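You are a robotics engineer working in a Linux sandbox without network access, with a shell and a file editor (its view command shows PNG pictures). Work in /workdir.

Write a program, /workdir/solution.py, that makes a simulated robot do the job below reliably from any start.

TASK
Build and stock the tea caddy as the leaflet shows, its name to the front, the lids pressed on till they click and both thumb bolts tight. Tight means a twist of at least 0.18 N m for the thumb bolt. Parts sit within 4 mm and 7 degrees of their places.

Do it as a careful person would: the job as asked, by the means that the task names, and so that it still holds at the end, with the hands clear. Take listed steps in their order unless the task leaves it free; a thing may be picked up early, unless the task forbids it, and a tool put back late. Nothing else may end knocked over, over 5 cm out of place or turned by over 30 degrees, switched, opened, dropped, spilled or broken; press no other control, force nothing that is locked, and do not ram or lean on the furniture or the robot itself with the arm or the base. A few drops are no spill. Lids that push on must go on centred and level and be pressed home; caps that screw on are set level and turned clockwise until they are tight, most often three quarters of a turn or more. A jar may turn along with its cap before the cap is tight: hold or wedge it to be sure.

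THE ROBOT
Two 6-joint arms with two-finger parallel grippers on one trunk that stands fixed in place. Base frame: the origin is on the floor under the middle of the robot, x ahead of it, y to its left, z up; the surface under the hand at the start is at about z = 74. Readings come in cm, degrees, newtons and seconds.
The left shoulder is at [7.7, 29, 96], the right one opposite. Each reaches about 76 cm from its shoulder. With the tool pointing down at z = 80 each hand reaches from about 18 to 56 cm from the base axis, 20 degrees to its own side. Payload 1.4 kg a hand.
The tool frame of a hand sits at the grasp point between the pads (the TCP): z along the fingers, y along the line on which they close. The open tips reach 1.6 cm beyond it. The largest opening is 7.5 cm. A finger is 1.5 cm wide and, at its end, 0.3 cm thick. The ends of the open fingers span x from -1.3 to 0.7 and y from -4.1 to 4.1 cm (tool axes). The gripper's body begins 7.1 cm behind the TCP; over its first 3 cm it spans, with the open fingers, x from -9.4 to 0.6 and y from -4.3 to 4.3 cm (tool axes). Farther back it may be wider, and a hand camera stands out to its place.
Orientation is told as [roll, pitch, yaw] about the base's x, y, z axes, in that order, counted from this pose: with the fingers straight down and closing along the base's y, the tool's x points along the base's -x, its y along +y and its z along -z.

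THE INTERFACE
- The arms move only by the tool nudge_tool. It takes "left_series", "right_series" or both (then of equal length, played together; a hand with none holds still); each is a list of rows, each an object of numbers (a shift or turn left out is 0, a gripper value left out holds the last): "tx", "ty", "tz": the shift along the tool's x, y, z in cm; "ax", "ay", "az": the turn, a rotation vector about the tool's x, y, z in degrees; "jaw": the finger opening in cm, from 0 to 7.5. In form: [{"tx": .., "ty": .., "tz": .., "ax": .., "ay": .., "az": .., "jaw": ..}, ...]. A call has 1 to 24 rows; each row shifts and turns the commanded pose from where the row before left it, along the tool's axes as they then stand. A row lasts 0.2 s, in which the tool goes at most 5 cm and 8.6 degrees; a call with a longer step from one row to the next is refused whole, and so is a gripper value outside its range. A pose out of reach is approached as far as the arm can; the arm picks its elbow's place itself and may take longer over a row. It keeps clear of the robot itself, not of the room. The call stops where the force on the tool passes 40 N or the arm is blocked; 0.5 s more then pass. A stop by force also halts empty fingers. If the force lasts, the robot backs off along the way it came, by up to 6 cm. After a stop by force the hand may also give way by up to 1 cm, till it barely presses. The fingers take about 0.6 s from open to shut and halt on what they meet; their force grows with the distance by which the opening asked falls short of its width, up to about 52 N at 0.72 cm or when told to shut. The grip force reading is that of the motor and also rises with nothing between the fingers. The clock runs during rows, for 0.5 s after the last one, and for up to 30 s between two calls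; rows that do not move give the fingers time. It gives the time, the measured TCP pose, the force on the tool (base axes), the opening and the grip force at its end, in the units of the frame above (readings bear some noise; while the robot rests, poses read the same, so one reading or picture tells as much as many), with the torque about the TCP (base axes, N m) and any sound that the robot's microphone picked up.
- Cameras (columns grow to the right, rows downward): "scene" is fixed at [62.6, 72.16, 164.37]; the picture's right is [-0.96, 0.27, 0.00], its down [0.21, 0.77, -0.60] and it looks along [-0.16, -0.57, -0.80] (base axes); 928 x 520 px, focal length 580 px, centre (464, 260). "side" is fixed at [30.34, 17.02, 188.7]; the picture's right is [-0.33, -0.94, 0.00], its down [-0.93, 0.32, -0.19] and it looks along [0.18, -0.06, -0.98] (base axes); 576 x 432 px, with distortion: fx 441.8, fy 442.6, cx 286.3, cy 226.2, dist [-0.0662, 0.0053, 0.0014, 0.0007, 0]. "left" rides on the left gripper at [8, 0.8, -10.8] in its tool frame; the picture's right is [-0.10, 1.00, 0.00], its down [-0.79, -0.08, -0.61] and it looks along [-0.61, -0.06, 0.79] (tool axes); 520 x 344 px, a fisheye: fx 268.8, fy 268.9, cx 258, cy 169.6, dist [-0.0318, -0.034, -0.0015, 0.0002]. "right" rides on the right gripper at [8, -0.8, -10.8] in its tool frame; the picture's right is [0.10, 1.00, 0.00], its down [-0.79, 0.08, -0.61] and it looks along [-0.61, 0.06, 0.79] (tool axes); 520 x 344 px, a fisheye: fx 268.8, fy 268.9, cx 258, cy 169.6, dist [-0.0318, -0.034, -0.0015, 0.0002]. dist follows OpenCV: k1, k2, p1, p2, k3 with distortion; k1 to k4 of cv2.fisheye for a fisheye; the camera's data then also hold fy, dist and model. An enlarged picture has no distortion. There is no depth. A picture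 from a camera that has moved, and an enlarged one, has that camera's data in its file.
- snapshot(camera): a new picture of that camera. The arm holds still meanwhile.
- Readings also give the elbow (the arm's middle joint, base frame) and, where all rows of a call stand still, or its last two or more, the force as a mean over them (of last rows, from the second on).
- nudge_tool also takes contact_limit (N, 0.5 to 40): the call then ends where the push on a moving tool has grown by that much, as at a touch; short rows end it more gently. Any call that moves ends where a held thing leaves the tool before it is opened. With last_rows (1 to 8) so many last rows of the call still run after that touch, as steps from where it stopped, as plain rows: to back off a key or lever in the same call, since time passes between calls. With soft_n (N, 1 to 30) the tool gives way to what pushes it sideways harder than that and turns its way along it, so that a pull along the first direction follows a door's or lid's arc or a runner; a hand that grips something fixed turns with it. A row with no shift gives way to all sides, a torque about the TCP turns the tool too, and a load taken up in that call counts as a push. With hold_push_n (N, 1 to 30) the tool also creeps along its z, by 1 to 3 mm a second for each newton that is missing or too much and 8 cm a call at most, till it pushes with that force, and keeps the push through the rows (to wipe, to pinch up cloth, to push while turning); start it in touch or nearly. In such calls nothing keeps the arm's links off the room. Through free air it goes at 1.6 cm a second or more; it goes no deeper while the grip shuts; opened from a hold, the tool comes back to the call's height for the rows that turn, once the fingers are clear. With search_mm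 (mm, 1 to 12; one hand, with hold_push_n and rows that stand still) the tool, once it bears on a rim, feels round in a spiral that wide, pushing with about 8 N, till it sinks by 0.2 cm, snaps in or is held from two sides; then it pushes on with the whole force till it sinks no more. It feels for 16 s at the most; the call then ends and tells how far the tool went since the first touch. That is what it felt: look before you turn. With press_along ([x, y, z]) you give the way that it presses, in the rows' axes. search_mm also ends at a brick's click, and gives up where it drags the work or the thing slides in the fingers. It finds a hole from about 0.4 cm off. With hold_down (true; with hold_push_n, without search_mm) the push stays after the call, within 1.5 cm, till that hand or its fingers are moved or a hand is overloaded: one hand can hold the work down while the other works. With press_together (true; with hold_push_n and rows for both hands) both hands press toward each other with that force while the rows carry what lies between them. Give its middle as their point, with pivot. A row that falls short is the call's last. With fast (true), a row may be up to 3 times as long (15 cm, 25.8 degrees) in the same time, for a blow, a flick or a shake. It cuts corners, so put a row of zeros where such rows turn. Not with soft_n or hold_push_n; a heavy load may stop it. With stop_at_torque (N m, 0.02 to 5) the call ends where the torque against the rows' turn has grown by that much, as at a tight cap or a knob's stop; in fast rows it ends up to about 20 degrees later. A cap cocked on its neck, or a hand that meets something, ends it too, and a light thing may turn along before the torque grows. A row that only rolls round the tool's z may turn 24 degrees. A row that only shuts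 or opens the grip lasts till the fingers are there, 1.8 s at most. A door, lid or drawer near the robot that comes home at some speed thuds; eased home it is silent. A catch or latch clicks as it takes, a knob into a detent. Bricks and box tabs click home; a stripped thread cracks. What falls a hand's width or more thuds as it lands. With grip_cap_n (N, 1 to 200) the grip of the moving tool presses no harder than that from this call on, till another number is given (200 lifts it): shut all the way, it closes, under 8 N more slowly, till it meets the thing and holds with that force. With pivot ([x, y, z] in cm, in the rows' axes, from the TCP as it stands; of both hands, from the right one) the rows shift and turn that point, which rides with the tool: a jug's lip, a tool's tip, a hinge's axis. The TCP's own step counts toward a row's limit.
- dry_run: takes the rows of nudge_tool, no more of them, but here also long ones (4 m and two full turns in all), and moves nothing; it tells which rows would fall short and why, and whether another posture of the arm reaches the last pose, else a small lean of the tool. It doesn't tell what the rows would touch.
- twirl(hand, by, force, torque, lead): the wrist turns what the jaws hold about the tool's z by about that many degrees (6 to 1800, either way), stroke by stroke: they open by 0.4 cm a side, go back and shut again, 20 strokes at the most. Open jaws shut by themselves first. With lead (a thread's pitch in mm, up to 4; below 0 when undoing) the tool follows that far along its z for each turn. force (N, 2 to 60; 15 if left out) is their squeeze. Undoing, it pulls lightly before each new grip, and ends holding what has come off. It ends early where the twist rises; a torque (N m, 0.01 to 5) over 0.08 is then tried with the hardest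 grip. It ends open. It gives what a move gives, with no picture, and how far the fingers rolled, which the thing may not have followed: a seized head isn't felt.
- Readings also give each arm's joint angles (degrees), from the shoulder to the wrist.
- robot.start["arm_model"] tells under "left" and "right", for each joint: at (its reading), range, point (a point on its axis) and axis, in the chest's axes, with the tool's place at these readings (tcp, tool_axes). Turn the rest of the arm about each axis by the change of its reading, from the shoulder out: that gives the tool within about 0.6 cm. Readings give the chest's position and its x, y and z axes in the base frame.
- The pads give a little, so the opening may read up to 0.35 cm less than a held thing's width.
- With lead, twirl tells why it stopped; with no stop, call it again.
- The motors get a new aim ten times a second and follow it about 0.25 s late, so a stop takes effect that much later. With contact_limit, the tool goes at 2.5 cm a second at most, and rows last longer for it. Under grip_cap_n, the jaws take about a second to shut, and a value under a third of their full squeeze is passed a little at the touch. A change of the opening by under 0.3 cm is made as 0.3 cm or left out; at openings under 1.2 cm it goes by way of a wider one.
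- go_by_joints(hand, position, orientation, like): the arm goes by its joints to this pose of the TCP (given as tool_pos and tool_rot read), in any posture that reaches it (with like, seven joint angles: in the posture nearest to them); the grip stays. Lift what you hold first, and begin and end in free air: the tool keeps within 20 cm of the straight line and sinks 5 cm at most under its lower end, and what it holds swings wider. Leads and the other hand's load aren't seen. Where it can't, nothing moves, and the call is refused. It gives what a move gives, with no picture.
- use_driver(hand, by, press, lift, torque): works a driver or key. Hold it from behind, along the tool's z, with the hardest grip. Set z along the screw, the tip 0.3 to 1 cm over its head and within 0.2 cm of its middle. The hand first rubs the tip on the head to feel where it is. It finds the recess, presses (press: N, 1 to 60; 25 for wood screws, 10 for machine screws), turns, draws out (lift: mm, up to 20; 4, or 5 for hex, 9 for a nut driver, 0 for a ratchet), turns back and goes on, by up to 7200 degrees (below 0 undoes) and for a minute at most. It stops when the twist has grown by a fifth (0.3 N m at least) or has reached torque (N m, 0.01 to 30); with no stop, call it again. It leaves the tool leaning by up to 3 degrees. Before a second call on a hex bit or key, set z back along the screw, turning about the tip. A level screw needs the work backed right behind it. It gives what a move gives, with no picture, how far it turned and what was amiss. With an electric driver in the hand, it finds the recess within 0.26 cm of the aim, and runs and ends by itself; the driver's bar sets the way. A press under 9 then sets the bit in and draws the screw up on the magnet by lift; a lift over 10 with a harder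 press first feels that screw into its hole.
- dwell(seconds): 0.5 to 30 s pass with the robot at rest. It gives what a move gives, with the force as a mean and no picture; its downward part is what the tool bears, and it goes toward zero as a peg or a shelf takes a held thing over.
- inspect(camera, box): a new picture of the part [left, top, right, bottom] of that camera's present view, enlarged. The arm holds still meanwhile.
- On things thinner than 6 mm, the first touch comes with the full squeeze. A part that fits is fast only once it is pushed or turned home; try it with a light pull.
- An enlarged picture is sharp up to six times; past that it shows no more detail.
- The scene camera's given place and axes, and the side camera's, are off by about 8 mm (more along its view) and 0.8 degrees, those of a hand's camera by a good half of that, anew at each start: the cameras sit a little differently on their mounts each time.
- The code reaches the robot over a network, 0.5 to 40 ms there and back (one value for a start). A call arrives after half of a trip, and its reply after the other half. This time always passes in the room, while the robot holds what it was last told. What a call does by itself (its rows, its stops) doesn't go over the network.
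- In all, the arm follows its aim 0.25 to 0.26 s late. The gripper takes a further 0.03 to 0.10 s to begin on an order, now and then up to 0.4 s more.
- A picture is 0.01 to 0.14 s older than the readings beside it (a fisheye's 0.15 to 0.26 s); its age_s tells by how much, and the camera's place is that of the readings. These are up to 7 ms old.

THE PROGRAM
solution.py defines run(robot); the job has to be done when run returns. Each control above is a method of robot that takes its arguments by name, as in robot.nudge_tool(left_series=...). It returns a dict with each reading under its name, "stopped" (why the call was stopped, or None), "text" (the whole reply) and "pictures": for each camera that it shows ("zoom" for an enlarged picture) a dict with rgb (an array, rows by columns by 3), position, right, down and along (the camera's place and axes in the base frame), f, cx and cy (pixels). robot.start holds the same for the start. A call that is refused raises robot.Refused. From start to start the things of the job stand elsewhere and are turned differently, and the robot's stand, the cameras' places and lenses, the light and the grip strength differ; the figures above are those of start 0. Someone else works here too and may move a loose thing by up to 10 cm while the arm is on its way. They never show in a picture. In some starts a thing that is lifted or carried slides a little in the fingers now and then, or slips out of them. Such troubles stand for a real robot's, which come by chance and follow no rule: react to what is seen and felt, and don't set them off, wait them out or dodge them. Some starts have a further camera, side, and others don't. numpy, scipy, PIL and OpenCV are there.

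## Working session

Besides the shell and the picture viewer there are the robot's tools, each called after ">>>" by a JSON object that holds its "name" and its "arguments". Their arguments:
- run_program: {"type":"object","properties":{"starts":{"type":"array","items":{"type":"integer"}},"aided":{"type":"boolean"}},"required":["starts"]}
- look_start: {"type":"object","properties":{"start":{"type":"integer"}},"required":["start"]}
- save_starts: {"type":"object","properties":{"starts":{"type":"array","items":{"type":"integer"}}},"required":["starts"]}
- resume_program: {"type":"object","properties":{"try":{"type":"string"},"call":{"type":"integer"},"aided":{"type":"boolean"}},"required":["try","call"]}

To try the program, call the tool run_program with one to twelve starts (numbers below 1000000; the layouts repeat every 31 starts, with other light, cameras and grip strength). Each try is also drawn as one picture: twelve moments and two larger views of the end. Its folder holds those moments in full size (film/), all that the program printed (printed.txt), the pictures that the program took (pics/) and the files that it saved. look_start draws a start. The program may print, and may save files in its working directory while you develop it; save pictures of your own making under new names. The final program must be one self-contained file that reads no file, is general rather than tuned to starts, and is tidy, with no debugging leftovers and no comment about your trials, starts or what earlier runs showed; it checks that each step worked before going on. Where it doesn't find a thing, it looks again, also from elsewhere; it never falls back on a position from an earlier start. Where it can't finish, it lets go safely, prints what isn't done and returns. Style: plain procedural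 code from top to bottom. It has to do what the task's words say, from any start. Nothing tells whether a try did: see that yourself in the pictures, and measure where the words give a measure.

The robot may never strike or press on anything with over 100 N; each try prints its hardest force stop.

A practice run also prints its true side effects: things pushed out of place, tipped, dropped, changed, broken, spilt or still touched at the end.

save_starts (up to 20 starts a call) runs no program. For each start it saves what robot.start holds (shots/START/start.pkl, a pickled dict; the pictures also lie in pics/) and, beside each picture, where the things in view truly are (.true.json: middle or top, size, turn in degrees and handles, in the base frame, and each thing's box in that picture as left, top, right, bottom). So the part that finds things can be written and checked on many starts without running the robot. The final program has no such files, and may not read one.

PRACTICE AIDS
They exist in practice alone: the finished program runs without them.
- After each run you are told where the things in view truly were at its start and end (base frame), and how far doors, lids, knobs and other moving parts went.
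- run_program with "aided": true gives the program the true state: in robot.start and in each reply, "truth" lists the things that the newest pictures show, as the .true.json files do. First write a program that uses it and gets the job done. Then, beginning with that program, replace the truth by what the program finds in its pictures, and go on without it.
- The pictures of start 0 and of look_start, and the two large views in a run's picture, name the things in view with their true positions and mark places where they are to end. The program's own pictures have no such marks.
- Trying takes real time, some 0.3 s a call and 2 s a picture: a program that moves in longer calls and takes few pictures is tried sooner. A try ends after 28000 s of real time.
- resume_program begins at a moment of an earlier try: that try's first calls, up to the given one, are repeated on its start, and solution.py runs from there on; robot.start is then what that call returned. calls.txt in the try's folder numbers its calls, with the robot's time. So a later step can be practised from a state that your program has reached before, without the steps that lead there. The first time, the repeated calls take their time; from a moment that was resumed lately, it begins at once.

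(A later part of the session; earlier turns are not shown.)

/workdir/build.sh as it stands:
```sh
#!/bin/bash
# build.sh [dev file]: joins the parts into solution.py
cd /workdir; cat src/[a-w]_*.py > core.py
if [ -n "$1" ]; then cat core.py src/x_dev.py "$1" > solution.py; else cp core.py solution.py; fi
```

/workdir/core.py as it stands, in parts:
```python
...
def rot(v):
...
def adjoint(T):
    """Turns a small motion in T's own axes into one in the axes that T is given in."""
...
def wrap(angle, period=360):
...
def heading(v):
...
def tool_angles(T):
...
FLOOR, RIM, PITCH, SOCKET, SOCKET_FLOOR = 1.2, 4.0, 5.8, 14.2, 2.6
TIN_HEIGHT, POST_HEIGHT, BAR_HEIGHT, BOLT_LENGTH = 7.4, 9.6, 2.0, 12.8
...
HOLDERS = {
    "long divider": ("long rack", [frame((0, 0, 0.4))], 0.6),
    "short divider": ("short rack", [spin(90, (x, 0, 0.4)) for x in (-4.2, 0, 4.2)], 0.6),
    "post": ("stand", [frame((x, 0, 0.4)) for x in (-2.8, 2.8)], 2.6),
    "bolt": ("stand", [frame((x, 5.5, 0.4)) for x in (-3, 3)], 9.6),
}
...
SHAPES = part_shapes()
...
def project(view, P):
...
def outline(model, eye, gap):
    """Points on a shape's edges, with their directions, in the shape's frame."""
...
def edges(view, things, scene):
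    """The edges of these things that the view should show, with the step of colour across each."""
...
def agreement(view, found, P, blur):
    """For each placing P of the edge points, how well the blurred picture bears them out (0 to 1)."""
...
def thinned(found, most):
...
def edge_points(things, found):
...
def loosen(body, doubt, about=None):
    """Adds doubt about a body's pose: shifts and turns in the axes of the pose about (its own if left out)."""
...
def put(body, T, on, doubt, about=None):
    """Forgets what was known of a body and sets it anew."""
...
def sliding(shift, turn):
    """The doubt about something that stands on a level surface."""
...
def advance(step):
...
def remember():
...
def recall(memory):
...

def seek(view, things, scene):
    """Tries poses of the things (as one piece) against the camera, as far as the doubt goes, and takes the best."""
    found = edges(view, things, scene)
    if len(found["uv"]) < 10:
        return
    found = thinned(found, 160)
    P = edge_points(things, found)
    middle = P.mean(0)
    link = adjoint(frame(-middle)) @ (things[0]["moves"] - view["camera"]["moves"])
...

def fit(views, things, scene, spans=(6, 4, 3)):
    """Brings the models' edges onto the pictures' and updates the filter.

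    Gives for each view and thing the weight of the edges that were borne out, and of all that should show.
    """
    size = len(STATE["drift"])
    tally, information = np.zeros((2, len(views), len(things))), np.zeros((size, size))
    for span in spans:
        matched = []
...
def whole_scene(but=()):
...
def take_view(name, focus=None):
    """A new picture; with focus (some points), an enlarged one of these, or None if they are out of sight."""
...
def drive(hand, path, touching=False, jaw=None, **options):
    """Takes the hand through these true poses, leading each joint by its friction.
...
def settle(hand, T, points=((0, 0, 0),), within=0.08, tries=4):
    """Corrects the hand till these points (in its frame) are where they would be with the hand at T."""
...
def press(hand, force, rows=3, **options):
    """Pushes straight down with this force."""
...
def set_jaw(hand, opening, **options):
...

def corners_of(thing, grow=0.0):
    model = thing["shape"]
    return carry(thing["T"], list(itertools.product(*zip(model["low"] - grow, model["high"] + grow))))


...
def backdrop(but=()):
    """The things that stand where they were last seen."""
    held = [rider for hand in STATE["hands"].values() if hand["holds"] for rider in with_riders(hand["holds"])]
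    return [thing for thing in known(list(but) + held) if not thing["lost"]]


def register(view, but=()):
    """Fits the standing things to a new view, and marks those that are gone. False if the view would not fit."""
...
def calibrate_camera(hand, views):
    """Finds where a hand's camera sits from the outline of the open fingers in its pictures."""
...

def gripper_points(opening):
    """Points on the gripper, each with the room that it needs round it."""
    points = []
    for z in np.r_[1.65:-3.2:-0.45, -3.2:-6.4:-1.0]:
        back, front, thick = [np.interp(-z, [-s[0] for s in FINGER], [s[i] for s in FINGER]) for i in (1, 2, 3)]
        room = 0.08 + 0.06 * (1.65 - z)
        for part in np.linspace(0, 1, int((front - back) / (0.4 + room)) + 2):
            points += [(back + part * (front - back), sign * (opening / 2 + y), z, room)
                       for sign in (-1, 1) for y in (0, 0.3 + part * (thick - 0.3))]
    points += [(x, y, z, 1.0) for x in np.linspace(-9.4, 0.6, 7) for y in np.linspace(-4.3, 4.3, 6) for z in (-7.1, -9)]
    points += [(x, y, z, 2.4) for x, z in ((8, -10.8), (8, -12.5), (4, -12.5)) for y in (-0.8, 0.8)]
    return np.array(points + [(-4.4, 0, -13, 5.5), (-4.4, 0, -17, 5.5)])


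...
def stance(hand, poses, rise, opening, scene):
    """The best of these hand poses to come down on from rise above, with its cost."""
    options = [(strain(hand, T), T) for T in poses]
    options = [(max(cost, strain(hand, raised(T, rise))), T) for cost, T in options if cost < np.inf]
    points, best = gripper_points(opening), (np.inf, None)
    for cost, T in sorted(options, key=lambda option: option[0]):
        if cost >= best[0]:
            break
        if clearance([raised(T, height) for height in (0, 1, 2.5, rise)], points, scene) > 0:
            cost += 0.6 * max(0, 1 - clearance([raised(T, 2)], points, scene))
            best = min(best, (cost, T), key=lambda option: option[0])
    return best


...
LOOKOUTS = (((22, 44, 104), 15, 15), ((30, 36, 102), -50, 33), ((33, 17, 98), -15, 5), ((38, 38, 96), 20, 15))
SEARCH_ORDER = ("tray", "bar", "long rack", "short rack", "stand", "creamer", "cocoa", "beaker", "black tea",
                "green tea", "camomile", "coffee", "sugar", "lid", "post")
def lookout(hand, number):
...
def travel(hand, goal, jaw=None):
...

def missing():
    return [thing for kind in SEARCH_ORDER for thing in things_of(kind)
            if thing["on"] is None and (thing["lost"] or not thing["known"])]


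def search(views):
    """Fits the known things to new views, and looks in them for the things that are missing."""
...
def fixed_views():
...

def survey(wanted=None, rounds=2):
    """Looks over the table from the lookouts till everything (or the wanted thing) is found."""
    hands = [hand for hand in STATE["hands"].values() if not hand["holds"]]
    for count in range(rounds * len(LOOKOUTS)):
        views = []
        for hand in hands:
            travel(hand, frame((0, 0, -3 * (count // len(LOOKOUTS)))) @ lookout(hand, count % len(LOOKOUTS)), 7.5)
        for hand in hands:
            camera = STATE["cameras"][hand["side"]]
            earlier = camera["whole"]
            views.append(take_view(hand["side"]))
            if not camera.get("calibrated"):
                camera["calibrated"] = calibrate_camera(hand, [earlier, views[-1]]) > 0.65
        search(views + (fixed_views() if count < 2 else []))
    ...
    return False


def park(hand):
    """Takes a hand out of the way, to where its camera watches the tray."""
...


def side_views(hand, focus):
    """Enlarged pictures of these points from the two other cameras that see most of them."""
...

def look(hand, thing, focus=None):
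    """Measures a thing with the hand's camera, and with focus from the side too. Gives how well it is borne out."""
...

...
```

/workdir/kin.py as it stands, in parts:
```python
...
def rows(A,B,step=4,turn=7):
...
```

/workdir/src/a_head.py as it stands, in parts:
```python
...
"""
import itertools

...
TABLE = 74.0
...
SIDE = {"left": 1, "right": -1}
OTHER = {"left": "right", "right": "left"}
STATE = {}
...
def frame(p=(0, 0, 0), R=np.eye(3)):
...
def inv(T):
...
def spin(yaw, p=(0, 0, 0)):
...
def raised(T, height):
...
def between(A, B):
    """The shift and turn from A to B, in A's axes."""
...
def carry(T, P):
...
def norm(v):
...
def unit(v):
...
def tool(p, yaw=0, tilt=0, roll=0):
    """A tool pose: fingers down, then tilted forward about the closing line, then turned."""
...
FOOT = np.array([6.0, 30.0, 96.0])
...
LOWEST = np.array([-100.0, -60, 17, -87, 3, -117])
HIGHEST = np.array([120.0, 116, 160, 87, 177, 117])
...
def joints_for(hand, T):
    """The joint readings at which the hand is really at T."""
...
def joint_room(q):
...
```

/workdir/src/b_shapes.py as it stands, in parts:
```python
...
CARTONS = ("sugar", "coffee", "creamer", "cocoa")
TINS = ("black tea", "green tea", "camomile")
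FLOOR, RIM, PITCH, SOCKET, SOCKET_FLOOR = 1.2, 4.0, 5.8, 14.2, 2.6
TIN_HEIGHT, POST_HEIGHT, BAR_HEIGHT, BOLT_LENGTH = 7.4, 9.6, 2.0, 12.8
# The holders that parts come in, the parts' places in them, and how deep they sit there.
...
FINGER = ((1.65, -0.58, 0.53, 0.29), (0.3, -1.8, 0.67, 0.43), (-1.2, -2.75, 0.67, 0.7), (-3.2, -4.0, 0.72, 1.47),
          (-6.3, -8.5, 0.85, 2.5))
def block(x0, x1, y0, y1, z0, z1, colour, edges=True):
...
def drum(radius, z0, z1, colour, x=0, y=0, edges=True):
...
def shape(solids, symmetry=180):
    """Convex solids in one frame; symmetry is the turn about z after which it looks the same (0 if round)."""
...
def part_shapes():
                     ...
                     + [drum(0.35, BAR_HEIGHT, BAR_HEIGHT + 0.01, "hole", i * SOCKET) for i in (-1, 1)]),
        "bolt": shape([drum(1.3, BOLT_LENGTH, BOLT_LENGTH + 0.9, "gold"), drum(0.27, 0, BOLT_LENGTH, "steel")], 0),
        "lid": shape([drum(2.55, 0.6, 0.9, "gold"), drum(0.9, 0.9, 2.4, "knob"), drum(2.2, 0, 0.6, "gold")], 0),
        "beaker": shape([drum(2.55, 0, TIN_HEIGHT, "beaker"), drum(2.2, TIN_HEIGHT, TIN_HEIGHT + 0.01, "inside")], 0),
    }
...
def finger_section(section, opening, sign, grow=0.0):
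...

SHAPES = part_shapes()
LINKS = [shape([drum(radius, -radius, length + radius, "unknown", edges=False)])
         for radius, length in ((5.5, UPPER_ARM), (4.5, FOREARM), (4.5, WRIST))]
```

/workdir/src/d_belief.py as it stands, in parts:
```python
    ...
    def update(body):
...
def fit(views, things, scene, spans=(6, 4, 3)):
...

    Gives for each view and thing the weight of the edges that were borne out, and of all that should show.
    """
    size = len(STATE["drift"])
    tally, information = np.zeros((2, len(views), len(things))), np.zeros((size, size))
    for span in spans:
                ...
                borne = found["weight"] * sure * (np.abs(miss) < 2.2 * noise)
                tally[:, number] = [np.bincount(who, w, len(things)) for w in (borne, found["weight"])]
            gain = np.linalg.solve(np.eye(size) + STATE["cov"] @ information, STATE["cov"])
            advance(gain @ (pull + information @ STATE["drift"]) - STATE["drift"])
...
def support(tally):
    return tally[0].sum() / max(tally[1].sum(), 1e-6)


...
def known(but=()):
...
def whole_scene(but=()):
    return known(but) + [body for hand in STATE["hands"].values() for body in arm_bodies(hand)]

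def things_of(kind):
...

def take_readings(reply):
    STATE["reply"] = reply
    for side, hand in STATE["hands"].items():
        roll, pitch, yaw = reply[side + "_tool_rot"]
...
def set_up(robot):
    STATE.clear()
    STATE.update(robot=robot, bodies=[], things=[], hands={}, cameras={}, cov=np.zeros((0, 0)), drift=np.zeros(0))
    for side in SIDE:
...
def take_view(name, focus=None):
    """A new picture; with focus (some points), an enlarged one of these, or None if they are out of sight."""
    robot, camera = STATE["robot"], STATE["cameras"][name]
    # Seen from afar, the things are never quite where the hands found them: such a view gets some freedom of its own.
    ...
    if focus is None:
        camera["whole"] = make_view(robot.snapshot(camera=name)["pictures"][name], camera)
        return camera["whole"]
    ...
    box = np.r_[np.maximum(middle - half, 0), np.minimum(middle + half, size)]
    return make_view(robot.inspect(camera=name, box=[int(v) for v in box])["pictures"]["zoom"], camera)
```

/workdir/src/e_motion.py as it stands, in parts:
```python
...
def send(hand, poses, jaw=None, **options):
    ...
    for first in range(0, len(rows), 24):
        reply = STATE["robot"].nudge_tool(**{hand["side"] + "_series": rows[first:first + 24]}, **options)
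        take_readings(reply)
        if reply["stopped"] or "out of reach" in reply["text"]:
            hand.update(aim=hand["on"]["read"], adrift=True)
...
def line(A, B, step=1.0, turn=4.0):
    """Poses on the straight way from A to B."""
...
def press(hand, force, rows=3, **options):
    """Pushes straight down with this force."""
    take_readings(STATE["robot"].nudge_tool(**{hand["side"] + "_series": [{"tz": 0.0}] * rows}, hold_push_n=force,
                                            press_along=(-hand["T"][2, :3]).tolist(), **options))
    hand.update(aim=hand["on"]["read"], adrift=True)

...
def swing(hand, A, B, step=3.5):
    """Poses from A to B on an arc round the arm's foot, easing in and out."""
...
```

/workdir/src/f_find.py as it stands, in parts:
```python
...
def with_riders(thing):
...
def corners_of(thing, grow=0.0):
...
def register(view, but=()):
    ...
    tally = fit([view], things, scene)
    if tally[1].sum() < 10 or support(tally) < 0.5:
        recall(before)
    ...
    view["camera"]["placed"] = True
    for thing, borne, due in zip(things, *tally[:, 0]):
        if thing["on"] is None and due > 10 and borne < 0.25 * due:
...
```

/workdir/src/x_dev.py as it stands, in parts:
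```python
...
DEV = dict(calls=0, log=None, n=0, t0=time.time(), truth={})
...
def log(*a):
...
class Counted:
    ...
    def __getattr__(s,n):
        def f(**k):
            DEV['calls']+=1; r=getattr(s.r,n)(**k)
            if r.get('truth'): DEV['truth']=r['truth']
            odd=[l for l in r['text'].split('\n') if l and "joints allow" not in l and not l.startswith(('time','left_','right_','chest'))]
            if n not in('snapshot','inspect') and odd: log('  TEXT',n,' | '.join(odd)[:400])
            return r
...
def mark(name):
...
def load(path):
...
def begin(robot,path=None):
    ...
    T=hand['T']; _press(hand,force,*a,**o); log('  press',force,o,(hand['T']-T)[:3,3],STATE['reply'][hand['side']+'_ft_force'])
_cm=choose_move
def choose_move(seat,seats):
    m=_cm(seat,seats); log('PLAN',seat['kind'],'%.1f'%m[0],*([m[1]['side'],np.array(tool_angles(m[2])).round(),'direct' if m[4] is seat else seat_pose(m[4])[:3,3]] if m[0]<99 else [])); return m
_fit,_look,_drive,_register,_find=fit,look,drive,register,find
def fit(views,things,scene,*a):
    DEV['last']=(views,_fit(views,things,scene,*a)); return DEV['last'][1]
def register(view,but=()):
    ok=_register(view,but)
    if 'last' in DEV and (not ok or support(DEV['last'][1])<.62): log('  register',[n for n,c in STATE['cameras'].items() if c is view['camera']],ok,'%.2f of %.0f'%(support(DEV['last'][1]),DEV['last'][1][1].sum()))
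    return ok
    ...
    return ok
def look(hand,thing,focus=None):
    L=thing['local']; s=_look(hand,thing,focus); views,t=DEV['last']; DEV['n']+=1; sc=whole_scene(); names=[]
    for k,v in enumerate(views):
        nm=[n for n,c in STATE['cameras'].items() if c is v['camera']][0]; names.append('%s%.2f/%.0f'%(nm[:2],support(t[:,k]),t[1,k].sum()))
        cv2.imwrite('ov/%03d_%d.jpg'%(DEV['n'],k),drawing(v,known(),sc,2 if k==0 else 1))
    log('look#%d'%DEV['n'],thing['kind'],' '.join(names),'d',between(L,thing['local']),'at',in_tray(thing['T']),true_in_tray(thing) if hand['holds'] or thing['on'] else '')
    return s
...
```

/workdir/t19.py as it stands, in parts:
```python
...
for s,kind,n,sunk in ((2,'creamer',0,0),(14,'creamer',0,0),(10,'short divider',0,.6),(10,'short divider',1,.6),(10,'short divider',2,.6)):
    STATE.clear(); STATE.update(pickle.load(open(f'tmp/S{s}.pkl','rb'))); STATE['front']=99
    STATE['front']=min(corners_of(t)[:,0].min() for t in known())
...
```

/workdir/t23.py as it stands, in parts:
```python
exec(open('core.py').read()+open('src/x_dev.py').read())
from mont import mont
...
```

```bash
cd /workdir; cp -r src tmp/src_v1; python3 - <<'E'
import re
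def sub(f,a,b,n=1):
    s=open('src/'+f).read(); assert s.count(a)>=1,(f,a); open('src/'+f,'w').write(s.replace(a,b) if n==0 else s.replace(a,b,n))
sub('b_shapes.py','1.2, 4.0, 5.8, 14.2, 2.6','1.2, 4.0, 5.8, 14.2, 2.8')
sub('b_shapes.py','7.4, 9.6, 2.0, 12.8','7.4, 9.6, 2.0, 12.35')
sub('b_shapes.py','''        "bolt": shape([drum(1.3, BOLT_LENGTH, BOLT_LENGTH + 0.9, "gold"), drum(0.27, 0, BOLT_LENGTH, "steel")], 0),
        "lid": shape([drum(2.55, 0.6, 0.9, "gold"), drum(0.9, 0.9, 2.4, "knob"), drum(2.2, 0, 0.6, "gold")], 0),
''','''        "bolt": shape([drum(1.31, BOLT_LENGTH + 0.42, BOLT_LENGTH + 1.3, "gold"),
                       drum(0.9, BOLT_LENGTH, BOLT_LENGTH + 0.42, "gold"), drum(0.25, 0, BOLT_LENGTH, "steel")], 0),
        "lid": shape([drum(2.55, 0.65, 0.9, "gold"), drum(0.9, 1.1, 2.4, "knob"), drum(2.15, 0, 0.65, "gold"),
                      drum(2.35, 0.9, 1.1, "gold", edges=False)], 0),
''')
sub('b_shapes.py','SHAPES = part_shapes()\n','''SHAPES = part_shapes()
# The plate of the robot's stand, which overhangs the table's edge.
PLATE = dict(T=np.eye(4), shape=shape([block(-17, 17.3, -41, 41, 78.5, 84.5, "unknown", False)]))
''')
sub('d_belief.py','''    return known(but) + [body for''','''    return known(but) + [PLATE] + [body for''')
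sub('d_belief.py','''    Gives for each view and thing the weight of the edges that were borne out, and of all that should show.
    """
    size = len(STATE["drift"])
    tally, information = np.zeros((2, len(views), len(things))), np.zeros((size, size))''','''    Gives for each view and thing the weight of the edges that were borne out, and of all that should show: of all
    edges, and of those that tell the thing's place along its own x.
    """
    size = len(STATE["drift"])
    tally, information = np.zeros((2, len(views), len(things), 2)), np.zeros((size, size))''')
sub('d_belief.py','''                tally[:, number] = [np.bincount(who, w, len(things)) for w in (borne, found["weight"])]
''','''                endwise = (unit(slope) * np.array([thing["T"][:3, 0] for thing in things])[who]).sum(1) ** 2
                tally[:, number] = [np.c_[np.bincount(who, w, len(things)), np.bincount(who, w * endwise, len(things))]
                                    for w in (borne, found["weight"])]
''')
sub('d_belief.py','''    return tally[0].sum() / max(tally[1].sum(), 1e-6)
''','''    """The share of the edges that were borne out; less where the things' ends were not."""
    borne, due = tally.reshape(2, -1, 2).sum(1)
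    return min(borne[0] / max(due[0], 1e-6), (borne[1] + 1) / (due[1] + 1) + 0.15)
''')
sub('f_find.py','''    if tally[1].sum() < 10 or support(tally) < 0.5:''','''    if tally[1, ..., 0].sum() < 10 or support(tally) < 0.5:''')
sub('f_find.py','''zip(things, *tally[:, 0]):''','''zip(things, *tally[:, 0, :, 0]):''')
sub('d_belief.py','''def take_readings(reply):
    STATE["reply"] = reply
''','''def call(name, **arguments):
    """Calls the robot, and notes its readings and what it heard."""
    reply = getattr(STATE["robot"], name)(**arguments)
    STATE["heard"] += " ".join(line for line in reply["text"].split("\\n") if line.startswith("heard"))
    if name not in ("snapshot", "inspect"):
        take_readings(reply)
    return reply


def take_readings(reply):
    STATE["reply"] = reply
''')
sub('d_belief.py','STATE.update(robot=robot, bodies','STATE.update(robot=robot, heard="", bodies')
sub('d_belief.py','''    robot, camera = STATE["robot"], STATE["cameras"][name]''','''    camera = STATE["cameras"][name]''')
sub('d_belief.py','robot.snapshot(camera=name)','call("snapshot", camera=name)')
sub('d_belief.py','robot.inspect(camera=name, box','call("inspect", camera=name, box')
sub('e_motion.py','''        reply = STATE["robot"].nudge_tool(**{hand["side"] + "_series": rows[first:first + 24]}, **options)
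        take_readings(reply)
''','''        reply = call("nudge_tool", **{hand["side"] + "_series": rows[first:first + 24]}, **options)
''')
sub('e_motion.py','''    take_readings(STATE["robot"].nudge_tool(**{hand["side"] + "_series": [{"tz": 0.0}] * rows}, hold_push_n=force,
                                            press_along=(-hand["T"][2, :3]).tolist(), **options))
''','''    call("nudge_tool", **{hand["side"] + "_series": [{"tz": 0.0}] * rows}, hold_push_n=force,
         press_along=(-hand["T"][2, :3]).tolist(), **options)
''')
sub('x_dev.py',"if r.get('truth')","if r.get('truth')")
E
cat > src/g_plan.py <<'E'
# ---------------------------------------------------------------- planning grips and routes

# For each part: its width between the fingers, how low on it the fingertips go, and the places along it to hold.
GRIPS = {"long divider": (0.5, 1.1, (0, -3, 3, -6, 6, -9, 9)), "short divider": (0.5, 1.1, (-2.6, 2.6, -3.4, 3.4)),
         "lid": (1.8, 1.3, (0,)), "post": (2.2, 7.2, (0,)), "bar": (3.4, 0.45, (0, -3, 3, -6, 6)),
         "bolt": (2.6, BOLT_LENGTH + 0.15, (0,)), **{kind: (5.1, 3.1, (0, -1.2)) for kind in CARTONS},
         **{kind: (5.1, 5.4, (0,)) for kind in TINS + ("beaker",)}}
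# Where a square grip has no room: how far aside and askew the hand may come, for the fingers to draw the part in.
ODD_GRIPS = {"bar": [(aside, 0) for size in (0.5, 0.9, 1.3, 1.65) for aside in (-size, size)],
             **{kind: [(0, skew) for skew in (-10, 10, -18, 18)] for kind in CARTONS}}
PAD = np.array([-0.2, 0, 0.8])
HOVER = 0.7
SIGHT_LINE = np.c_[np.linspace((8, 0, -10.8), (1.5, 0, 1.5), 12), np.full(12, 0.5)]


def grip_pose(tilt, along, tips):
    """The hand's pose in a part's frame."""
    G = tool((along, 0, 0), 0, tilt) @ frame(-PAD)
    return raised(G, tips - carry(G, [p for s in FINGER[:4] for p in finger_section(s, 0, 1)])[:, 2].min())


def loose_opening(thing):
    return max(GRIPS[thing["kind"]][0] + 0.6, 1.6)


def gripper_points(opening):
    """Points on the gripper, each with the room that it needs round it."""
    points = []
    for z in np.r_[1.65:-3.2:-0.45, -3.2:-6.4:-1.0]:
        back, front, thick = [np.interp(-z, [-s[0] for s in FINGER], [s[i] for s in FINGER]) for i in (1, 2, 3)]
        room = 0.08 + 0.06 * (1.65 - z)
        for part in np.linspace(0, 1, int((front - back) / (0.4 + room)) + 2):
            points += [(back + part * (front - back), sign * (opening / 2 + y), z, room)
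                       for sign in (-1, 1) for y in (0, 0.3 + part * (thick - 0.3))]
    points += [(x, y, z, 1.0) for x in np.linspace(-9.4, 0.6, 7) for y in np.linspace(-4.7, 4.7, 6) for z in (-7.1, -9)]
    points += [(x, y, z, 2.4) for x, z in ((8, -10.8), (8, -12.5), (4, -12.5)) for y in (-0.8, 0.8)]
    return np.array(points + [(-4.4, 0, -13, 5.5), (-4.4, 0, -17, 5.5)])


def clearance(poses, points, scene):
    """The least room, up to 2.5 cm, between the points (carried through the poses) and the table or the things."""
    P, room = np.vstack([carry(T, points[:, :3]) for T in poses]), np.tile(points[:, 3], len(poses))
    least = min(2.5, (P[:, 2] - TABLE - room).min())
    for thing in scene:
        Q, model = carry(inv(thing["T"]), P), thing["shape"]
        near = np.maximum(model["low"] - Q, Q - model["high"]).max(1) - room < least
        for solid in model["solids"] if near.any() else ():
            gap = (Q[near] @ solid["normals"].T - solid["limits"]).max(1)
            if solid["radius"]:
                gap = np.maximum(gap, norm(Q[near, :2] - solid["centre"]) - solid["radius"])
            least = min(least, (gap - room[near]).min())
    return least


def strain(hand, T):
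    """How awkward a pose is for the arm; infinite if it is out of reach or nearly so."""
    q = joints_for(hand, T)
    room = np.minimum(q - LOWEST, HIGHEST - q) * [1, 1, 0.45, 1, 1, 1]
    return (4 / room ** 1.5).sum() * 3 + abs(q[5]) / 300 if room.min() > 3 else np.inf


def stance(hand, poses, rise, opening, scene):
    """The best of these hand poses to come down on from rise above, with its cost."""
    options = [(strain(hand, T), T) for T in poses]
    options = [(max(cost, strain(hand, raised(T, rise))), T) for cost, T in options if cost < np.inf]
    best = (np.inf, None)
    for cost, T in sorted(options, key=lambda option: option[0]):
        if cost >= best[0]:
            break
        points = gripper_points(opening)
        if (clearance([raised(T, 2)], SIGHT_LINE, [PLATE]) > 0
                and clearance([raised(T, height) for height in (0, 1, 2.5, rise)], points, scene + [PLATE]) > 0):
            cost += 0.6 * max(0, 1 - clearance([raised(T, 2)], points, scene + [PLATE]))
            best = min(best, (cost, T), key=lambda option: option[0])
    return best


def alike(thing, T):
    """The poses that come to the same for this thing."""
    return [T @ spin(turn) for turn in range(0, 360, thing["shape"]["symmetry"] or 15)]


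def nearby(T, but):
    return [thing for thing in known(but) if np.min(norm(corners_of(thing) - T[:3, 3])) < 34]


def pick_stance(hand, thing, T, sunk, G, opening):
    rise = max(sunk + 1.5, thing["shape"]["high"][2] - GRIPS[thing["kind"]][1] + 1.5)
    return stance(hand, [pose @ G for pose in alike(thing, T)], rise, opening,
                  nearby(T, [thing]) + [dict(T=T, shape=thing["shape"])])


def place_stance(hand, thing, T, sunk, G):
    """Like stance, but it may let go of a part a little early where the fingers have no room; gives that too."""
    for early in (0, 0.6, 1.2, 1.7) if sunk > 2 and thing["kind"] in CARTONS + TINS + ("beaker",) else (0,):
        cost, H = stance(hand, [raised(pose, early) @ G for pose in alike(thing, T)], sunk + HOVER + 1 - early,
                         loose_opening(thing), nearby(T, [thing]))
        if H is not None:
            return cost + 0.5 * early, H, early
    return np.inf, None, 0


def plan_move(thing, start, end, failed=()):
    """The cheapest way to take a thing in one go from start to end, each a (pose, depth).

    Gives its cost, and the hand, its pose and its opening for the grip. Grips like the failed ones cost more.
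    """
    width, tips, places = GRIPS[thing["kind"]]
    best = dict(cost=np.inf)
    grips = sorted((abs(tilt - 10) / 35 + abs(along) / (2 if width > 5 else 9), tilt, along)
                   for tilt in range(-30, 70, 5) for along in places)
    for (cost, tilt, along), hand in itertools.product(grips, STATE["hands"].values()):
        foot = FOOT * [1, SIDE[hand["side"]], 1]
        if cost >= best["cost"] or max(norm((T[:3, 3] - foot)[:2]) for T, _ in (start, end)) > 74 + abs(along):
            continue
        G, placing = grip_pose(tilt, along, tips), None
        for aside, skew in [(0, 0)] + ODD_GRIPS.get(thing["kind"], []):
            opening = min(width + max(2, 2 * abs(aside) + 1), 7.5)
            taking, H = pick_stance(hand, thing, *start, spin(skew, (0, aside, 0)) @ G, opening)
            taking += abs(aside) / 2 + abs(skew) / 15
            if cost + taking < best["cost"]:
                placing = placing or place_stance(hand, thing, *end, G)
                total = cost + taking + placing[0] + sum(
                    np.exp(-norm(between(H, move["H"]) / [3, 3, 3, 15, 15, 15])) for move in failed)
                if total < best["cost"]:
                    best = dict(cost=total, hand=hand, H=H, opening=opening, thing=thing)
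                break
    return best


def free_spots(thing):
    """Free places on the table to put a thing down for the other hand, the handiest first."""
    others = known([thing])
    spots = np.array([(x, y, TABLE) for x in np.arange(STATE["front"] + 3.5, things_of("tray")[0]["T"][0, 3] + 6, 2)
                      for y in np.arange(-36, 37, 2)])
    room = np.full(len(spots), 9.0)
    for other in others:
        Q, model = carry(inv(other["T"]), spots), other["shape"]
        room = np.minimum(room, norm((Q - np.clip(Q, model["low"], model["high"]))[:, :2]))
    far = np.maximum(*[norm((spots - FOOT * [1, sign, 1])[:, :2]) for sign in (-1, 1)])
    merit = room - 0.8 * np.maximum(far - 46, 0) - np.maximum(28 - spots[:, 0], 0)
    merit[room < thing["shape"]["high"][0] + 2.2] = -np.inf
    chosen = []
    while len(chosen) < 6 and merit.max() > -np.inf:
        chosen.append(spots[merit.argmax()])
        merit[norm(spots - chosen[-1]) < 5] = -np.inf
    return chosen


def within_reach(hand, T, most_x=np.inf):
    """The pose drawn in toward the arm's foot as far as it has to be."""
    inward = unit((FOOT * [1, SIDE[hand["side"]], 1] - T[:3, 3]) * [1, 1, 0])
    for pull in range(30):
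        drawn = frame(pull * inward) @ T
        if drawn[0, 3] < most_x and joint_room(joints_for(hand, drawn)) > 2:
            return drawn
    return T


def route(hand, goal):
    """The lowest way to the goal that is clear: up, round in front of the leaflet, and down."""
    held, start = hand["holds"], hand["T"]
    points = gripper_points(hand["opening"])
    if held:
        surface = carry(held["local"], outline(held["shape"], np.array([50.0, 0, 0]), 0.8)[0])
        points = np.r_[points, np.c_[surface, np.full(len(surface), 0.3)]]
    scene = known(with_riders(held) if held else ()) + [STATE["hands"][OTHER[hand["side"]]], PLATE]
    tray = things_of("tray")[0]
    most_x = tray["T"][0, 3] + 9 if tray["known"] else np.inf
    best = (-np.inf, None)
    for height in np.arange(min(start[2, 3], goal[2, 3]), 114, 2):
        above = [raised(T, max(0, height - T[2, 3])) for T in (start, goal)]
        ends = [within_reach(hand, T) for T in above]
        inner = [within_reach(hand, T, most_x) for T in ends]
        across = (line(ends[0], inner[0], 3) + [within_reach(hand, T, most_x) for T in swing(hand, *inner)]
                  + line(inner[1], ends[1], 3))
        up, down = line(start, ends[0], 2) + ends[:1], ends[1:] + line(ends[1], goal, 2)
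        if min(joint_room(joints_for(hand, T)) for T in across) > 0:
            room = min(clearance(ends[:1] + across, points, scene), clearance(up + down, points, scene) + 1.6)
            best = max(best, (room, up + across + down), key=lambda option: option[0])
            if room > 1.3:
                break
    return best[1]


E
python3 - <<'E'
s=open('/workdir/src/g_plan.py').read()
s=s.replace('''def gripper_points(opening):''','''@functools.lru_cache(64)
def gripper_points(opening):''').replace('''        points = gripper_points(opening)
        if (clear''','''        if (clear''').replace('''    best = (np.inf, None)
    for cost, T in sorted(options''','''    points, best = gripper_points(opening), (np.inf, None)
    for cost, T in sorted(options''')
open('/workdir/src/g_plan.py','w').write(s)
s=open('/workdir/src/a_head.py').read().replace('import itertools','import functools\nimport itertools'); open('/workdir/src/a_head.py','w').write(s)
E
```

```text
(no output)
```

```bash
cd /workdir; python3 - <<'E'
import re
def sub(f,a,b,n=1):
    s=open('src/'+f).read(); assert s.count(a)>=1,(f,a); open('src/'+f,'w').write(s.replace(a,b) if n==0 else s.replace(a,b,n))
def between(f,a,b,new):
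    s=open('src/'+f).read(); i=s.index(a); j=s.index(b,i) if b else len(s); open('src/'+f,'w').write(s[:i]+new+s[j:])
sub('g_plan.py','min(width + max(2, 2 * abs(aside) + 1), 7.5)','min(width + max(2.4, 2 * abs(aside) + 1), 7.5)')
between('d_belief.py','def seek(','def fit(','''def seek(views, things, scene):
    """Tries poses of the things (as one piece) in the views, as far as the doubt goes, and takes the best."""
    shown = [(view, edges(view, things, scene)) for view in views]
    shown = [(view, thinned(found, 160)) for view, found in shown if len(found["uv"]) >= 10]
    if not shown:
        return
    points = [edge_points(things, found) for _, found in shown]
    middle = points[0].mean(0)
    link = adjoint(frame(-middle)) @ (things[0]["moves"] - shown[0][0]["camera"]["moves"])
    values, axes = np.linalg.eigh(link @ STATE["cov"] @ link.T)
    sigmas = np.sqrt(np.maximum(values, 1e-10))
    random = np.random.default_rng(0)

    def placings(P, X):
        motion = (X * sigmas) @ axes.T
        turned = (P - middle) @ Rotation.from_rotvec(motion[:, 3:], degrees=True).as_matrix().transpose(0, 2, 1)
        return turned + middle + motion[:, None, :3]

    reach = [norm(np.median(norm(project(view, placings(P, np.eye(6))) - project(view, P)), axis=1))
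             for (view, _), P in zip(shown, points)]
    if max(reach) < 2:
        return
    X, width = 1.25 * random.normal(size=(2500, 6)), 0.5
    for _ in range(5):
        score = np.mean([agreement(view, found, placings(P, X), int(np.clip(round(0.5 * width * pixels), 1, 6)))
                         for (view, found), P, pixels in zip(shown, points, reach)], axis=0)
        best = X[np.argsort(0.006 * (X ** 2).sum(1) - score)[:25]]
        X = np.vstack([best, np.repeat(best, 24, axis=0) + 0.6 * width * random.normal(size=(600, 6))])
        width *= 0.62
    advance(STATE["cov"] @ link.T @ axes @ (best[0] / sigmas))


''')
sub('f_find.py','seek(view, ','seek([view], ',0)
sub('f_find.py','''    held = [rider for hand in STATE["hands"].values() if hand["holds"] for rider in with_riders(hand["holds"])]
    return [thing for thing in known(list(but) + held) if not thing["lost"]]
''','''    return [thing for thing in known(but) if not base_of(thing)["lost"] and base_of(thing)["on"] is None]
''')
sub('f_find.py','''def corners_of(''','''def base_of(thing):
    """The thing that this one stands in, or itself."""
    return base_of(thing["on"]) if thing["on"] and thing["on"]["kind"] != "hand" else thing


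def corners_of(''')
between('h_look.py','def survey(','def park(','''def survey(kinds=SEARCH_ORDER, least=1):
    """Looks over the table from the lookouts (at least so many) till no thing of these kinds is missing."""
    hands = [hand for hand in STATE["hands"].values() if not hand["holds"]]
    for count in range(2 * len(LOOKOUTS)):
        views = []
        for hand in hands:
            travel(hand, frame((0, 0, -3 * (count // len(LOOKOUTS)))) @ lookout(hand, count % len(LOOKOUTS)), 7.5)
        for hand in hands:
            camera = STATE["cameras"][hand["side"]]
            earlier = camera["whole"]
            views.append(take_view(hand["side"]))
            if not camera.get("calibrated"):
                camera["calibrated"] = calibrate_camera(hand, [earlier, views[-1]]) > 0.65
        search(views + (fixed_views() if count < 2 else []))
        if count + 1 >= least and not missing(kinds):
            return True
    return False


def relocate(kinds):
    """Looks for lost things of these kinds, first with the cameras where they are. True if none is left missing."""
    if missing(kinds):
        search([take_view(name) for name in STATE["cameras"]])
    return not missing(kinds) or survey(kinds)


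''')
sub('h_look.py','''def missing():
    return [thing for kind in SEARCH_ORDER for thing in things_of(kind)
            if thing["on"] is None''','''def missing(kinds=SEARCH_ORDER):
    return [thing for kind in kinds for thing in things_of(kind)
            if thing["on"] is None''')
between('h_look.py','def look(',None,'''def focus_on(thing):
    """Points that fill the lower part of a thing and the room just round it."""
    corners = corners_of(thing, 1.0)
    focus = corners[0] + np.random.default_rng(0).random((40, 3)) @ (corners[[4, 2, 1]] - corners[0])
    focus[:, 2] = np.minimum(focus[:, 2], thing["T"][2, 3] + 5) - 1
    return focus


def look(hand, thing, doubts, about=None, from_side=False, base=None):
    """Measures a thing (with its base, if given) in new pictures, and gives how well it is borne out.

    The doubts about its pose are tried in turn; side views that agree with none of them are left out.
    """
    views = [take_view(hand["side"])] + (side_views(hand, focus_on(thing)) if from_side else [])
    group = [member for member in with_riders(base or thing) if member["known"]]
    views = [view for view in views if register(view, group) or view is views[0]]
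    own = [member is thing for member in group].index(True)
    scene, before, best = whole_scene(), remember(), (-np.inf, None)
    while views:
        for number, doubt in enumerate(doubts):
            loosen(group[0], doubt, about)
            seek(views, group, scene)
            tally = fit(views, group, scene)
            borne = min(support(tally), support(tally[:, :, own]) + 0.1 if tally[1, :, own, 0].sum() > 8 else 1)
            sides = [support(tally[:, k]) if tally[1, k, :, 0].sum() > 3 else 1 for k in range(1, len(views))]
            if min([borne - 0.1 * number] + [side + 0.1 for side in sides]) > 0.55:
                return borne
            best = max(best, (borne - 0.15 * number, remember()), key=lambda attempt: attempt[0])
            recall(before)
        views.pop(1 + int(np.argmin(sides)) if sides else 0)
    recall(best[1])
    return best[0]


''')
E
cat > src/i_handle.py <<'E'
# ---------------------------------------------------------------- picking up and putting down

class Dropped(Exception):
    """The held thing has left the fingers."""


def foot_points(thing):
    """The corners of a thing's underside, in its own frame."""
    low, high = thing["shape"]["low"], thing["shape"]["high"]
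    if not thing["shape"]["symmetry"]:
        return np.zeros((1, 3))
    return np.array([(x, y, 0) for x in (low[0], high[0]) for y in (low[1], high[1])])


def is_long(thing):
    """Whether a thing's ends may lie outside the close view of a hand's camera."""
    return thing["kind"] in ("bar", "long divider")


def play(thing, shift, turn, tip=0.0):
    """The doubt about a thing that may have shifted and turned a little."""
    return np.array([shift, shift, shift if tip else 0, tip, tip, turn if thing["shape"]["symmetry"] else 0])


def sight(hand, thing):
    """Measures a thing that the hand has come to. False if it isn't where it was."""
    base, before, T = base_of(thing), remember(), thing["T"]
    if base is not thing:
        loosen(thing, play(thing, 0.05, 0.3, 0.5))
    if look(hand, thing, [play(base, 0.2, 1), play(base, 2, 10)], None, is_long(thing), base) > 0.48:
        return norm(between(T, thing["T"]) / np.repeat([1.5, 10], 3)) < 1
    recall(before)
    base["lost"] = True
    return False


def grips(hand, thing):
    """Whether the fingers stand as far apart as the thing is wide."""
    width = GRIPS[thing["kind"]][0]
    return max(width - 0.5, 0.08) < hand["opening"] < width + 0.4


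def take_hold(hand, thing):
    """Shuts the fingers on a thing, which then rides with the hand. False if they don't close on it."""
    set_jaw(hand, 0, grip_cap_n=30 if GRIPS[thing["kind"]][0] > 5 else 200)
    if not grips(hand, thing):
        return False
    # The fingers square the thing up and centre it between them.
    local = inv(hand["T"]) @ thing["T"]
    if thing["shape"]["symmetry"]:
        across = local[:3, np.abs(local[1, :2]).argmax()]
        turn = np.cross(across * np.sign(across[1]), [0, 1, 0])
    else:
        turn = np.cross(local[:3, 2], unit(local[:3, 2] * [1, 0, 1]))
    local = frame(PAD, rot(np.degrees(turn))) @ frame(-PAD) @ local
    local[1, 3] = 0
    put(thing, hand["T"] @ local, hand, np.array([0.15, 0.1, 0.15, 0.7, 1.2, 0.7]), hand["T"] @ frame(PAD))
    hand["holds"] = thing
    return True


def let_go(hand, on, T, doubt):
    """Opens the fingers a little; the thing is then taken to be at T."""
    thing, hand["holds"] = hand["holds"], None
    set_jaw(hand, loose_opening(thing))
    put(thing, T, on, doubt)


def measure_held(hand, slip, from_side):
    """Measures how the held thing sits in the fingers, and where the things round it are."""
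    thing = hand["holds"]
    if not grips(hand, thing):
        raise Dropped
    wide = np.array([0.8, 0.1, 0.8, 1, 8, 1])
    doubts = [slip * np.array([0.2, 0.04, 0.2, 0.4, 2.5, 0.4]), wide] + [wide * [5, 1, 1, 1, 0.3, 1]] * is_long(thing)
    about = frame(carry(hand["T"], PAD), hand["T"][:3, :3] @ rot([0, -held_tilt(hand), 0]))
    return look(hand, thing, doubts, about, from_side or is_long(thing))


def held_tilt(hand):
    """By how much the fingers are tilted against the held thing's upright."""
    up = hand["holds"]["local"][:3, 2]
    return np.degrees(np.arctan2(up[0], -up[2]))


def pick(move):
    """Picks a thing up as planned, and lifts it clear."""
    hand, thing, H = move["hand"], move["thing"], move["H"]
    G, clear = inv(thing["T"]) @ H, thing["shape"]["high"][2] - GRIPS[thing["kind"]][1]
    park(STATE["hands"][OTHER[hand["side"]]])
    if base_of(thing)["lost"] or norm(between(thing["T"] @ G, H)[:3]) > 2:
        return False
    for height in (clear + 6, clear + 1):
        above = within_reach(hand, raised(thing["T"] @ G, height))
        moved = travel(hand, above, move["opening"]) if height > clear + 1 else drive(hand, line(hand["T"], above))
        if not (moved and sight(hand, thing)):
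            return False
    H = thing["T"] @ G
    settle(hand, raised(H, clear + 0.6), within=0.15, tries=2)
    drive(hand, line(raised(H, clear + 0.6), H, 0.7))
    settle(hand, H, within=0.15, tries=3)
    if norm(between(H, hand["T"])[:3]) > 0.45 or not take_hold(hand, thing):
        set_jaw(hand, move["opening"])
        drive(hand, line(hand["T"], raised(H, clear + 1)))
        return False
    drive(hand, line(hand["T"], raised(hand["T"], thing["sunk"] + 1.5), 0.7))
    measure_held(hand, 1, False)
    return True


def seat_pose(seat):
    return seat["on"]["T"] @ seat["local"] if seat["on"] else seat["local"]


def held_at(hand, seat, height):
    """The hand's pose that has the held thing so high over its seat."""
    return raised(seat_pose(seat), height) @ inv(hand["holds"]["local"])


def off_seat(thing, seat):
    """How far a thing's underside is off its seat: sideways, and up."""
    feet = foot_points(thing)
    off = carry(thing["T"], feet) - carry(seat_pose(seat), feet)
    return norm(off[:, :2]).max(), off[:, 2].mean()


def click_home(hand):
    """Presses a lid till it is heard to snap in."""
    for force in (10, 18, 28):
        if "snap" not in STATE["heard"] and "click" not in STATE["heard"]:
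            press(hand, force, 6)
    return "snap" in STATE["heard"] or "click" in STATE["heard"]


def insert(hand, seat, early):
    """Lines the held thing up over its seat and lets it down till it is early cm short of home."""
    thing, sunk = hand["holds"], seat["sunk"]
    feet, entered = foot_points(thing), max(sunk - 0.9, early)
    for _ in range(4):
        for _ in range(3):
            settle(hand, held_at(hand, seat, sunk + 0.4), carry(thing["local"], feet), 0.07, 6)
            measure_held(hand, 0.3, sunk > 0)
            if off_seat(thing, seat)[0] < (0.12 if sunk else 0.4):
                break
        STATE["heard"] = ""
        drive(hand, line(held_at(hand, seat, sunk + 0.4), held_at(hand, seat, entered), 0.35), True)
        if off_seat(thing, seat)[1] > max(sunk - 0.45, entered + 0.35):
            press(hand, 8, search_mm=4)
            measure_held(hand, 1, True)
        if off_seat(thing, seat)[1] < max(sunk - 0.45, entered + 0.35):
            drive(hand, line(held_at(hand, seat, max(off_seat(thing, seat)[1], early)),
                             held_at(hand, seat, early or -0.4), 0.5), True)
            if click_home(hand) if thing["kind"] == "lid" and sunk else off_seat(thing, seat)[1] < early + 0.35:
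                return True
        drive(hand, line(hand["T"], held_at(hand, seat, sunk + 0.8)))
        measure_held(hand, 1, True)
    return False


def carry_to(hand, seat):
    """Brings the held thing over a seat. Gives the seat turned as the thing will sit, and how early to let go."""
    thing = hand["holds"]
    for _ in range(3):
        _, H, early = place_stance(hand, thing, seat_pose(seat), seat["sunk"], inv(thing["local"]))
        if H is None:
            break
        seat = dict(seat, local=seat["local"] @ inv(seat_pose(seat)) @ raised(H, -early) @ thing["local"])
        arrived = travel(hand, within_reach(hand, held_at(hand, seat, seat["sunk"] + 2.2)))
        measure_held(hand, 1, seat["sunk"] > 0)
        if arrived and (seat["on"] is None or sight(hand, seat["on"])):
            return seat, early
        if seat["on"] and not relocate([base_of(seat["on"])["kind"]]):
            break
    return None, 0


def place(hand, seat):
    """Puts the held thing into a seat and looks whether it is in. If it won't go in, it stays in the hand."""
    thing = hand["holds"]
    seat, early = carry_to(hand, seat)
    if seat is None or not insert(hand, seat, early):
        return False
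    let_go(hand, seat["on"], seat_pose(seat), play(thing, 0.02, 0.2))
    thing["sunk"] = seat["sunk"]
    if seat["on"]:
        loosen(base_of(thing), sliding(0.1, 0.3))
    drive(hand, line(hand["T"], raised(hand["T"], thing["shape"]["high"][2] - GRIPS[thing["kind"]][1] + 2)))
    doubt = play(thing, 0.2, 2, 2.0 if seat["sunk"] else 0)
    borne = look(hand, thing, [doubt, 3 * doubt], None, is_long(thing))
    return borne > 0.5 and max(off_seat(thing, seat)) < 0.35


def way_stations(thing, seats):
    """Seats where a thing can be left for a new grip."""
    kind = thing["kind"]
    if kind in ("long divider", "short divider", "bolt"):
        holder, places, sunk = HOLDERS[kind]
        spots = [seat for seat in seats if seat["kind"] == kind]
        spots += [dict(on=things_of(holder)[0], local=local, sunk=sunk) for local in places if kind != "bolt"]
        return [spot for spot in spots
                if all(norm((other["T"] - seat_pose(spot))[:2, 3]) > 1.5 for other in things_of(kind))]
    turn = heading(things_of("tray")[0]["T"][:, 0])
    return [dict(on=None, local=spin(turn, spot), sunk=0) for spot in free_spots(thing)]


def choose_move(seat, seats, failed):
    """The next move toward filling a seat, straight there or to a way station."""
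    end = (seat_pose(seat), seat["sunk"])
    things = [thing for thing in known() if thing["kind"] == seat["kind"] and not thing["done"] and not thing["lost"]]
    moves = [dict(plan_move(thing, (thing["T"], thing["sunk"]), end, failed), seat=seat) for thing in things]
    for thing in things:
        for spot in way_stations(thing, seats):
            stop, extra = (seat_pose(spot), spot["sunk"]), 1.2 if spot["sunk"] else 0.6
            if spot is not seat and min(move["cost"] for move in moves) > 2.4:
                move = plan_move(thing, (thing["T"], thing["sunk"]), stop, failed)
                if move["cost"] < np.inf:
                    moves.append(dict(move, cost=move["cost"] + extra + plan_move(thing, stop, end)["cost"], seat=spot))
    return min(moves, key=lambda move: move["cost"], default=dict(cost=np.inf))


def fill(seat, seats):
    """Brings a part of the right kind into the seat. Gives the part, or None."""
    failed, kind = [], seat["kind"]
    for _ in range(8):
        relocate([kind, "tray"] + [HOLDERS[kind][0]] if kind in HOLDERS else [kind, "tray"])
        move = choose_move(seat, seats, failed)
        if move["cost"] == np.inf:
            return None
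        hand, thing = move["hand"], move["thing"]
        if pick(move) and place(hand, move["seat"]):
            if move["seat"] is seat:
                thing["done"] = True
                return thing
        else:
            failed.append(move)
        if hand["holds"]:
            return None
    return None


def all_seats():
    """Where the parts go, in the leaflet's order: on what, in which pose there, and how deep that sits."""
    tray = things_of("tray")[0]
    rows = [("long divider", tray, frame((0, 0, FLOOR)), RIM - FLOOR)]
    rows += [("short divider", tray, spin(90, (x, 0, FLOOR)), RIM - FLOOR) for x in (-PITCH, 0, PITCH)]
    for y, kinds in ((-PITCH / 2, CARTONS), (PITCH / 2, TINS + ("beaker",))):
        rows += [(kind, tray, frame(((i - 1.5) * PITCH, y, FLOOR)), RIM - FLOOR) for i, kind in enumerate(kinds)]
    rows += [("lid", things_of(kind)[0], frame((0, 0, TIN_HEIGHT - 0.65)), 0.65) for kind in TINS]
    rows += [("post", tray, frame((x, 0, SOCKET_FLOOR)), RIM - SOCKET_FLOOR) for x in (-SOCKET, SOCKET)]
    rows += [("bar", tray, frame((0, 0, SOCKET_FLOOR + POST_HEIGHT)), 0.3)]
    rows += [("bolt", tray, frame((x, 0, SOCKET_FLOOR)), POST_HEIGHT + BAR_HEIGHT) for x in (-SOCKET, SOCKET)]
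    return [dict(kind=kind, on=on, local=local, sunk=sunk) for kind, on, local, sunk in rows]


E
python3 - <<'E'
s=open('/workdir/src/x_dev.py').read()
i=s.index('_cm=choose_move'); j=s.index('_fit,_look')
s=s[:i]+'''_cm=choose_move
def choose_move(seat,seats,failed):
    t=time.time(); m=_cm(seat,seats,failed); log('PLAN',seat['kind'],'%.1f'%m['cost'],*([m['hand']['side'],np.array(tool_angles(m['H'])).round(),(inv(m['thing']['T'])@m['H']@frame(PAD))[:3,3],m['opening'],'direct' if m['seat'] is seat else seat_pose(m['seat'])[:3,3]] if m['cost']<99 else []),'%.0fs'%(time.time()-t)); return m
'''+s[j:]
s=s.replace("DEV['last'][1][1].sum()","DEV['last'][1][1,...,0].sum()").replace("t[1,k].sum()","t[1,k,:,0].sum()")
s=s.replace("""def look(hand,thing,focus=None):
    L=thing['local']; s=_look(hand,thing,focus); views,t=DEV['last'];""","""def look(hand,thing,*a,**k):
    L=thing['local']; DEV['fits']=0; s=_look(hand,thing,*a,**k); views,t=DEV['last'];""")
s=s.replace("DEV['last']=(views,_fit(views,things,scene,*a));","DEV['last']=(list(views),_fit(views,things,scene,*a)); DEV['fits']=DEV.get('fits',0)+1;")
s=s.replace("ok=_register(view,but)","n=DEV.get('fits',0); ok=_register(view,but); DEV['fits']=n")
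s=s.replace("thing['kind'],' '.join(names),","thing['kind'],'%.2f'%s,'x%d'%DEV['fits'] if DEV['fits']>1 else '',' '.join(names),")
s=s.replace("""            if n not in('snapshot','inspect') and odd:""","""            if odd and (n not in('snapshot','inspect') or 'heard' in r['text']):""")
open('/workdir/src/x_dev.py','w').write(s)
E
cat > e2.py <<'E'
def run(robot):
    begin(robot); print('survey',survey(least=3)); tray=things_of('tray')[0]
    if tray['T'][1,0]>0: put(tray,tray['T']@spin(180),None,sliding(.3,.5))
    STATE['front']=min(corners_of(t)[:,0].min() for t in known())
    mark('survey'); seats=all_seats()
    for n in (15,16,17,18,19):
        ok=fill(seats[n],seats); print(seats[n]['kind'],bool(ok),end='; '); mark(n)
        if any(h['holds'] for h in STATE['hands'].values()): return
E
./build.sh e2.py; cat > t18.py <<'E'
import sys,time,pickle,os
exec(open('core.py').read()+open('src/x_dev.py').read())
for s in sys.argv[1:]:
    STATE.clear(); STATE.update(pickle.load(open(f'tmp/S{s}.pkl','rb')))
    for t in STATE['things']: t.update(shape=SHAPES[t['kind']],sunk=HOLDERS[t['kind']][2] if t['kind'] in HOLDERS else 0,lost=False,done=False)
    STATE['front']=min(corners_of(t)[:,0].min() for t in known())
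    tray=things_of('tray')[0]
    if tray['T'][1,0]>0: put(tray,tray['T']@spin(180),None,sliding(.1,.1))
    msg=s+': '; t0=time.time(); seats=all_seats()
    for seat in seats:
        for k in range(3):
            m=choose_move(seat,seats,[])
            if m['cost']>99: msg+=seat['kind']+'!!! '; break
            th=m['thing']; G=inv(th['T'])@m['H']@frame(PAD); sk=wrap(tool_angles(G)[0],th['shape']['symmetry'] or 15)
            if m['cost']>2.2 or m['seat'] is not seat or abs(G[1,3])>.1 and th['kind']=='bar': msg+='%s%s%.1f/%d%s%s%s '%(th['kind'][:3],m['hand']['side'][0].upper(),m['cost'],tool_angles(G)[1],'s%d'%sk if abs(sk)>1 else '','a%.1f'%G[1,3] if th['kind']=='bar' else '','>' if m['seat'] is not seat else '')
            put(th,seat_pose(m['seat']),m['seat']['on'],sliding(.1,.1)); th['sunk']=m['seat']['sunk']
            if m['seat'] is seat: th['done']=True; break
    print(msg,'%.0fs'%(time.time()-t0),flush=True)
E
export OMP_NUM_THREADS=1; (python3 t18.py 0 1 2 3 4 5 > tmp/o1 2>&1 &  python3 t18.py 6 8 10 13 14 18 > tmp/o2 2>&1; wait); cat tmp/o1 tmp/o2
```

```text
0: shoR4.0/30> sugR3.1/50> creamer!!! posR2.1/10> bolR4.4/45>  18s
1: posR2.0/9> bolR3.7/39>  11s
2: creR2.6/49s-10  14s
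3:  10s
4: creR2.7/-5> cocL2.7/40 posR2.0/10> bar!!! bolR3.6/35>  28s
5: cofR2.5/9 bar!!!  18s
6: cofR2.9/-14> lid!!! bar!!!  17s
8: shoR2.5/35 posR2.6/39> bolR2.4/64  15s
10: shoR4.5/29> shoR4.5/29> posR2.4/14> bolR4.0/49>  13s
13: shoR4.1/35> shoR4.2/35> cofR2.7/25> creR2.5/10> beaL2.9/59 posL2.4/64 barL2.3/-24a-0.0 bolR4.4/49>  34s
14: creR5.2/55s18 posR1.8/10> bolR3.9/35>  14s
18: posR2.2/10> bolR2.2/65  9s
```

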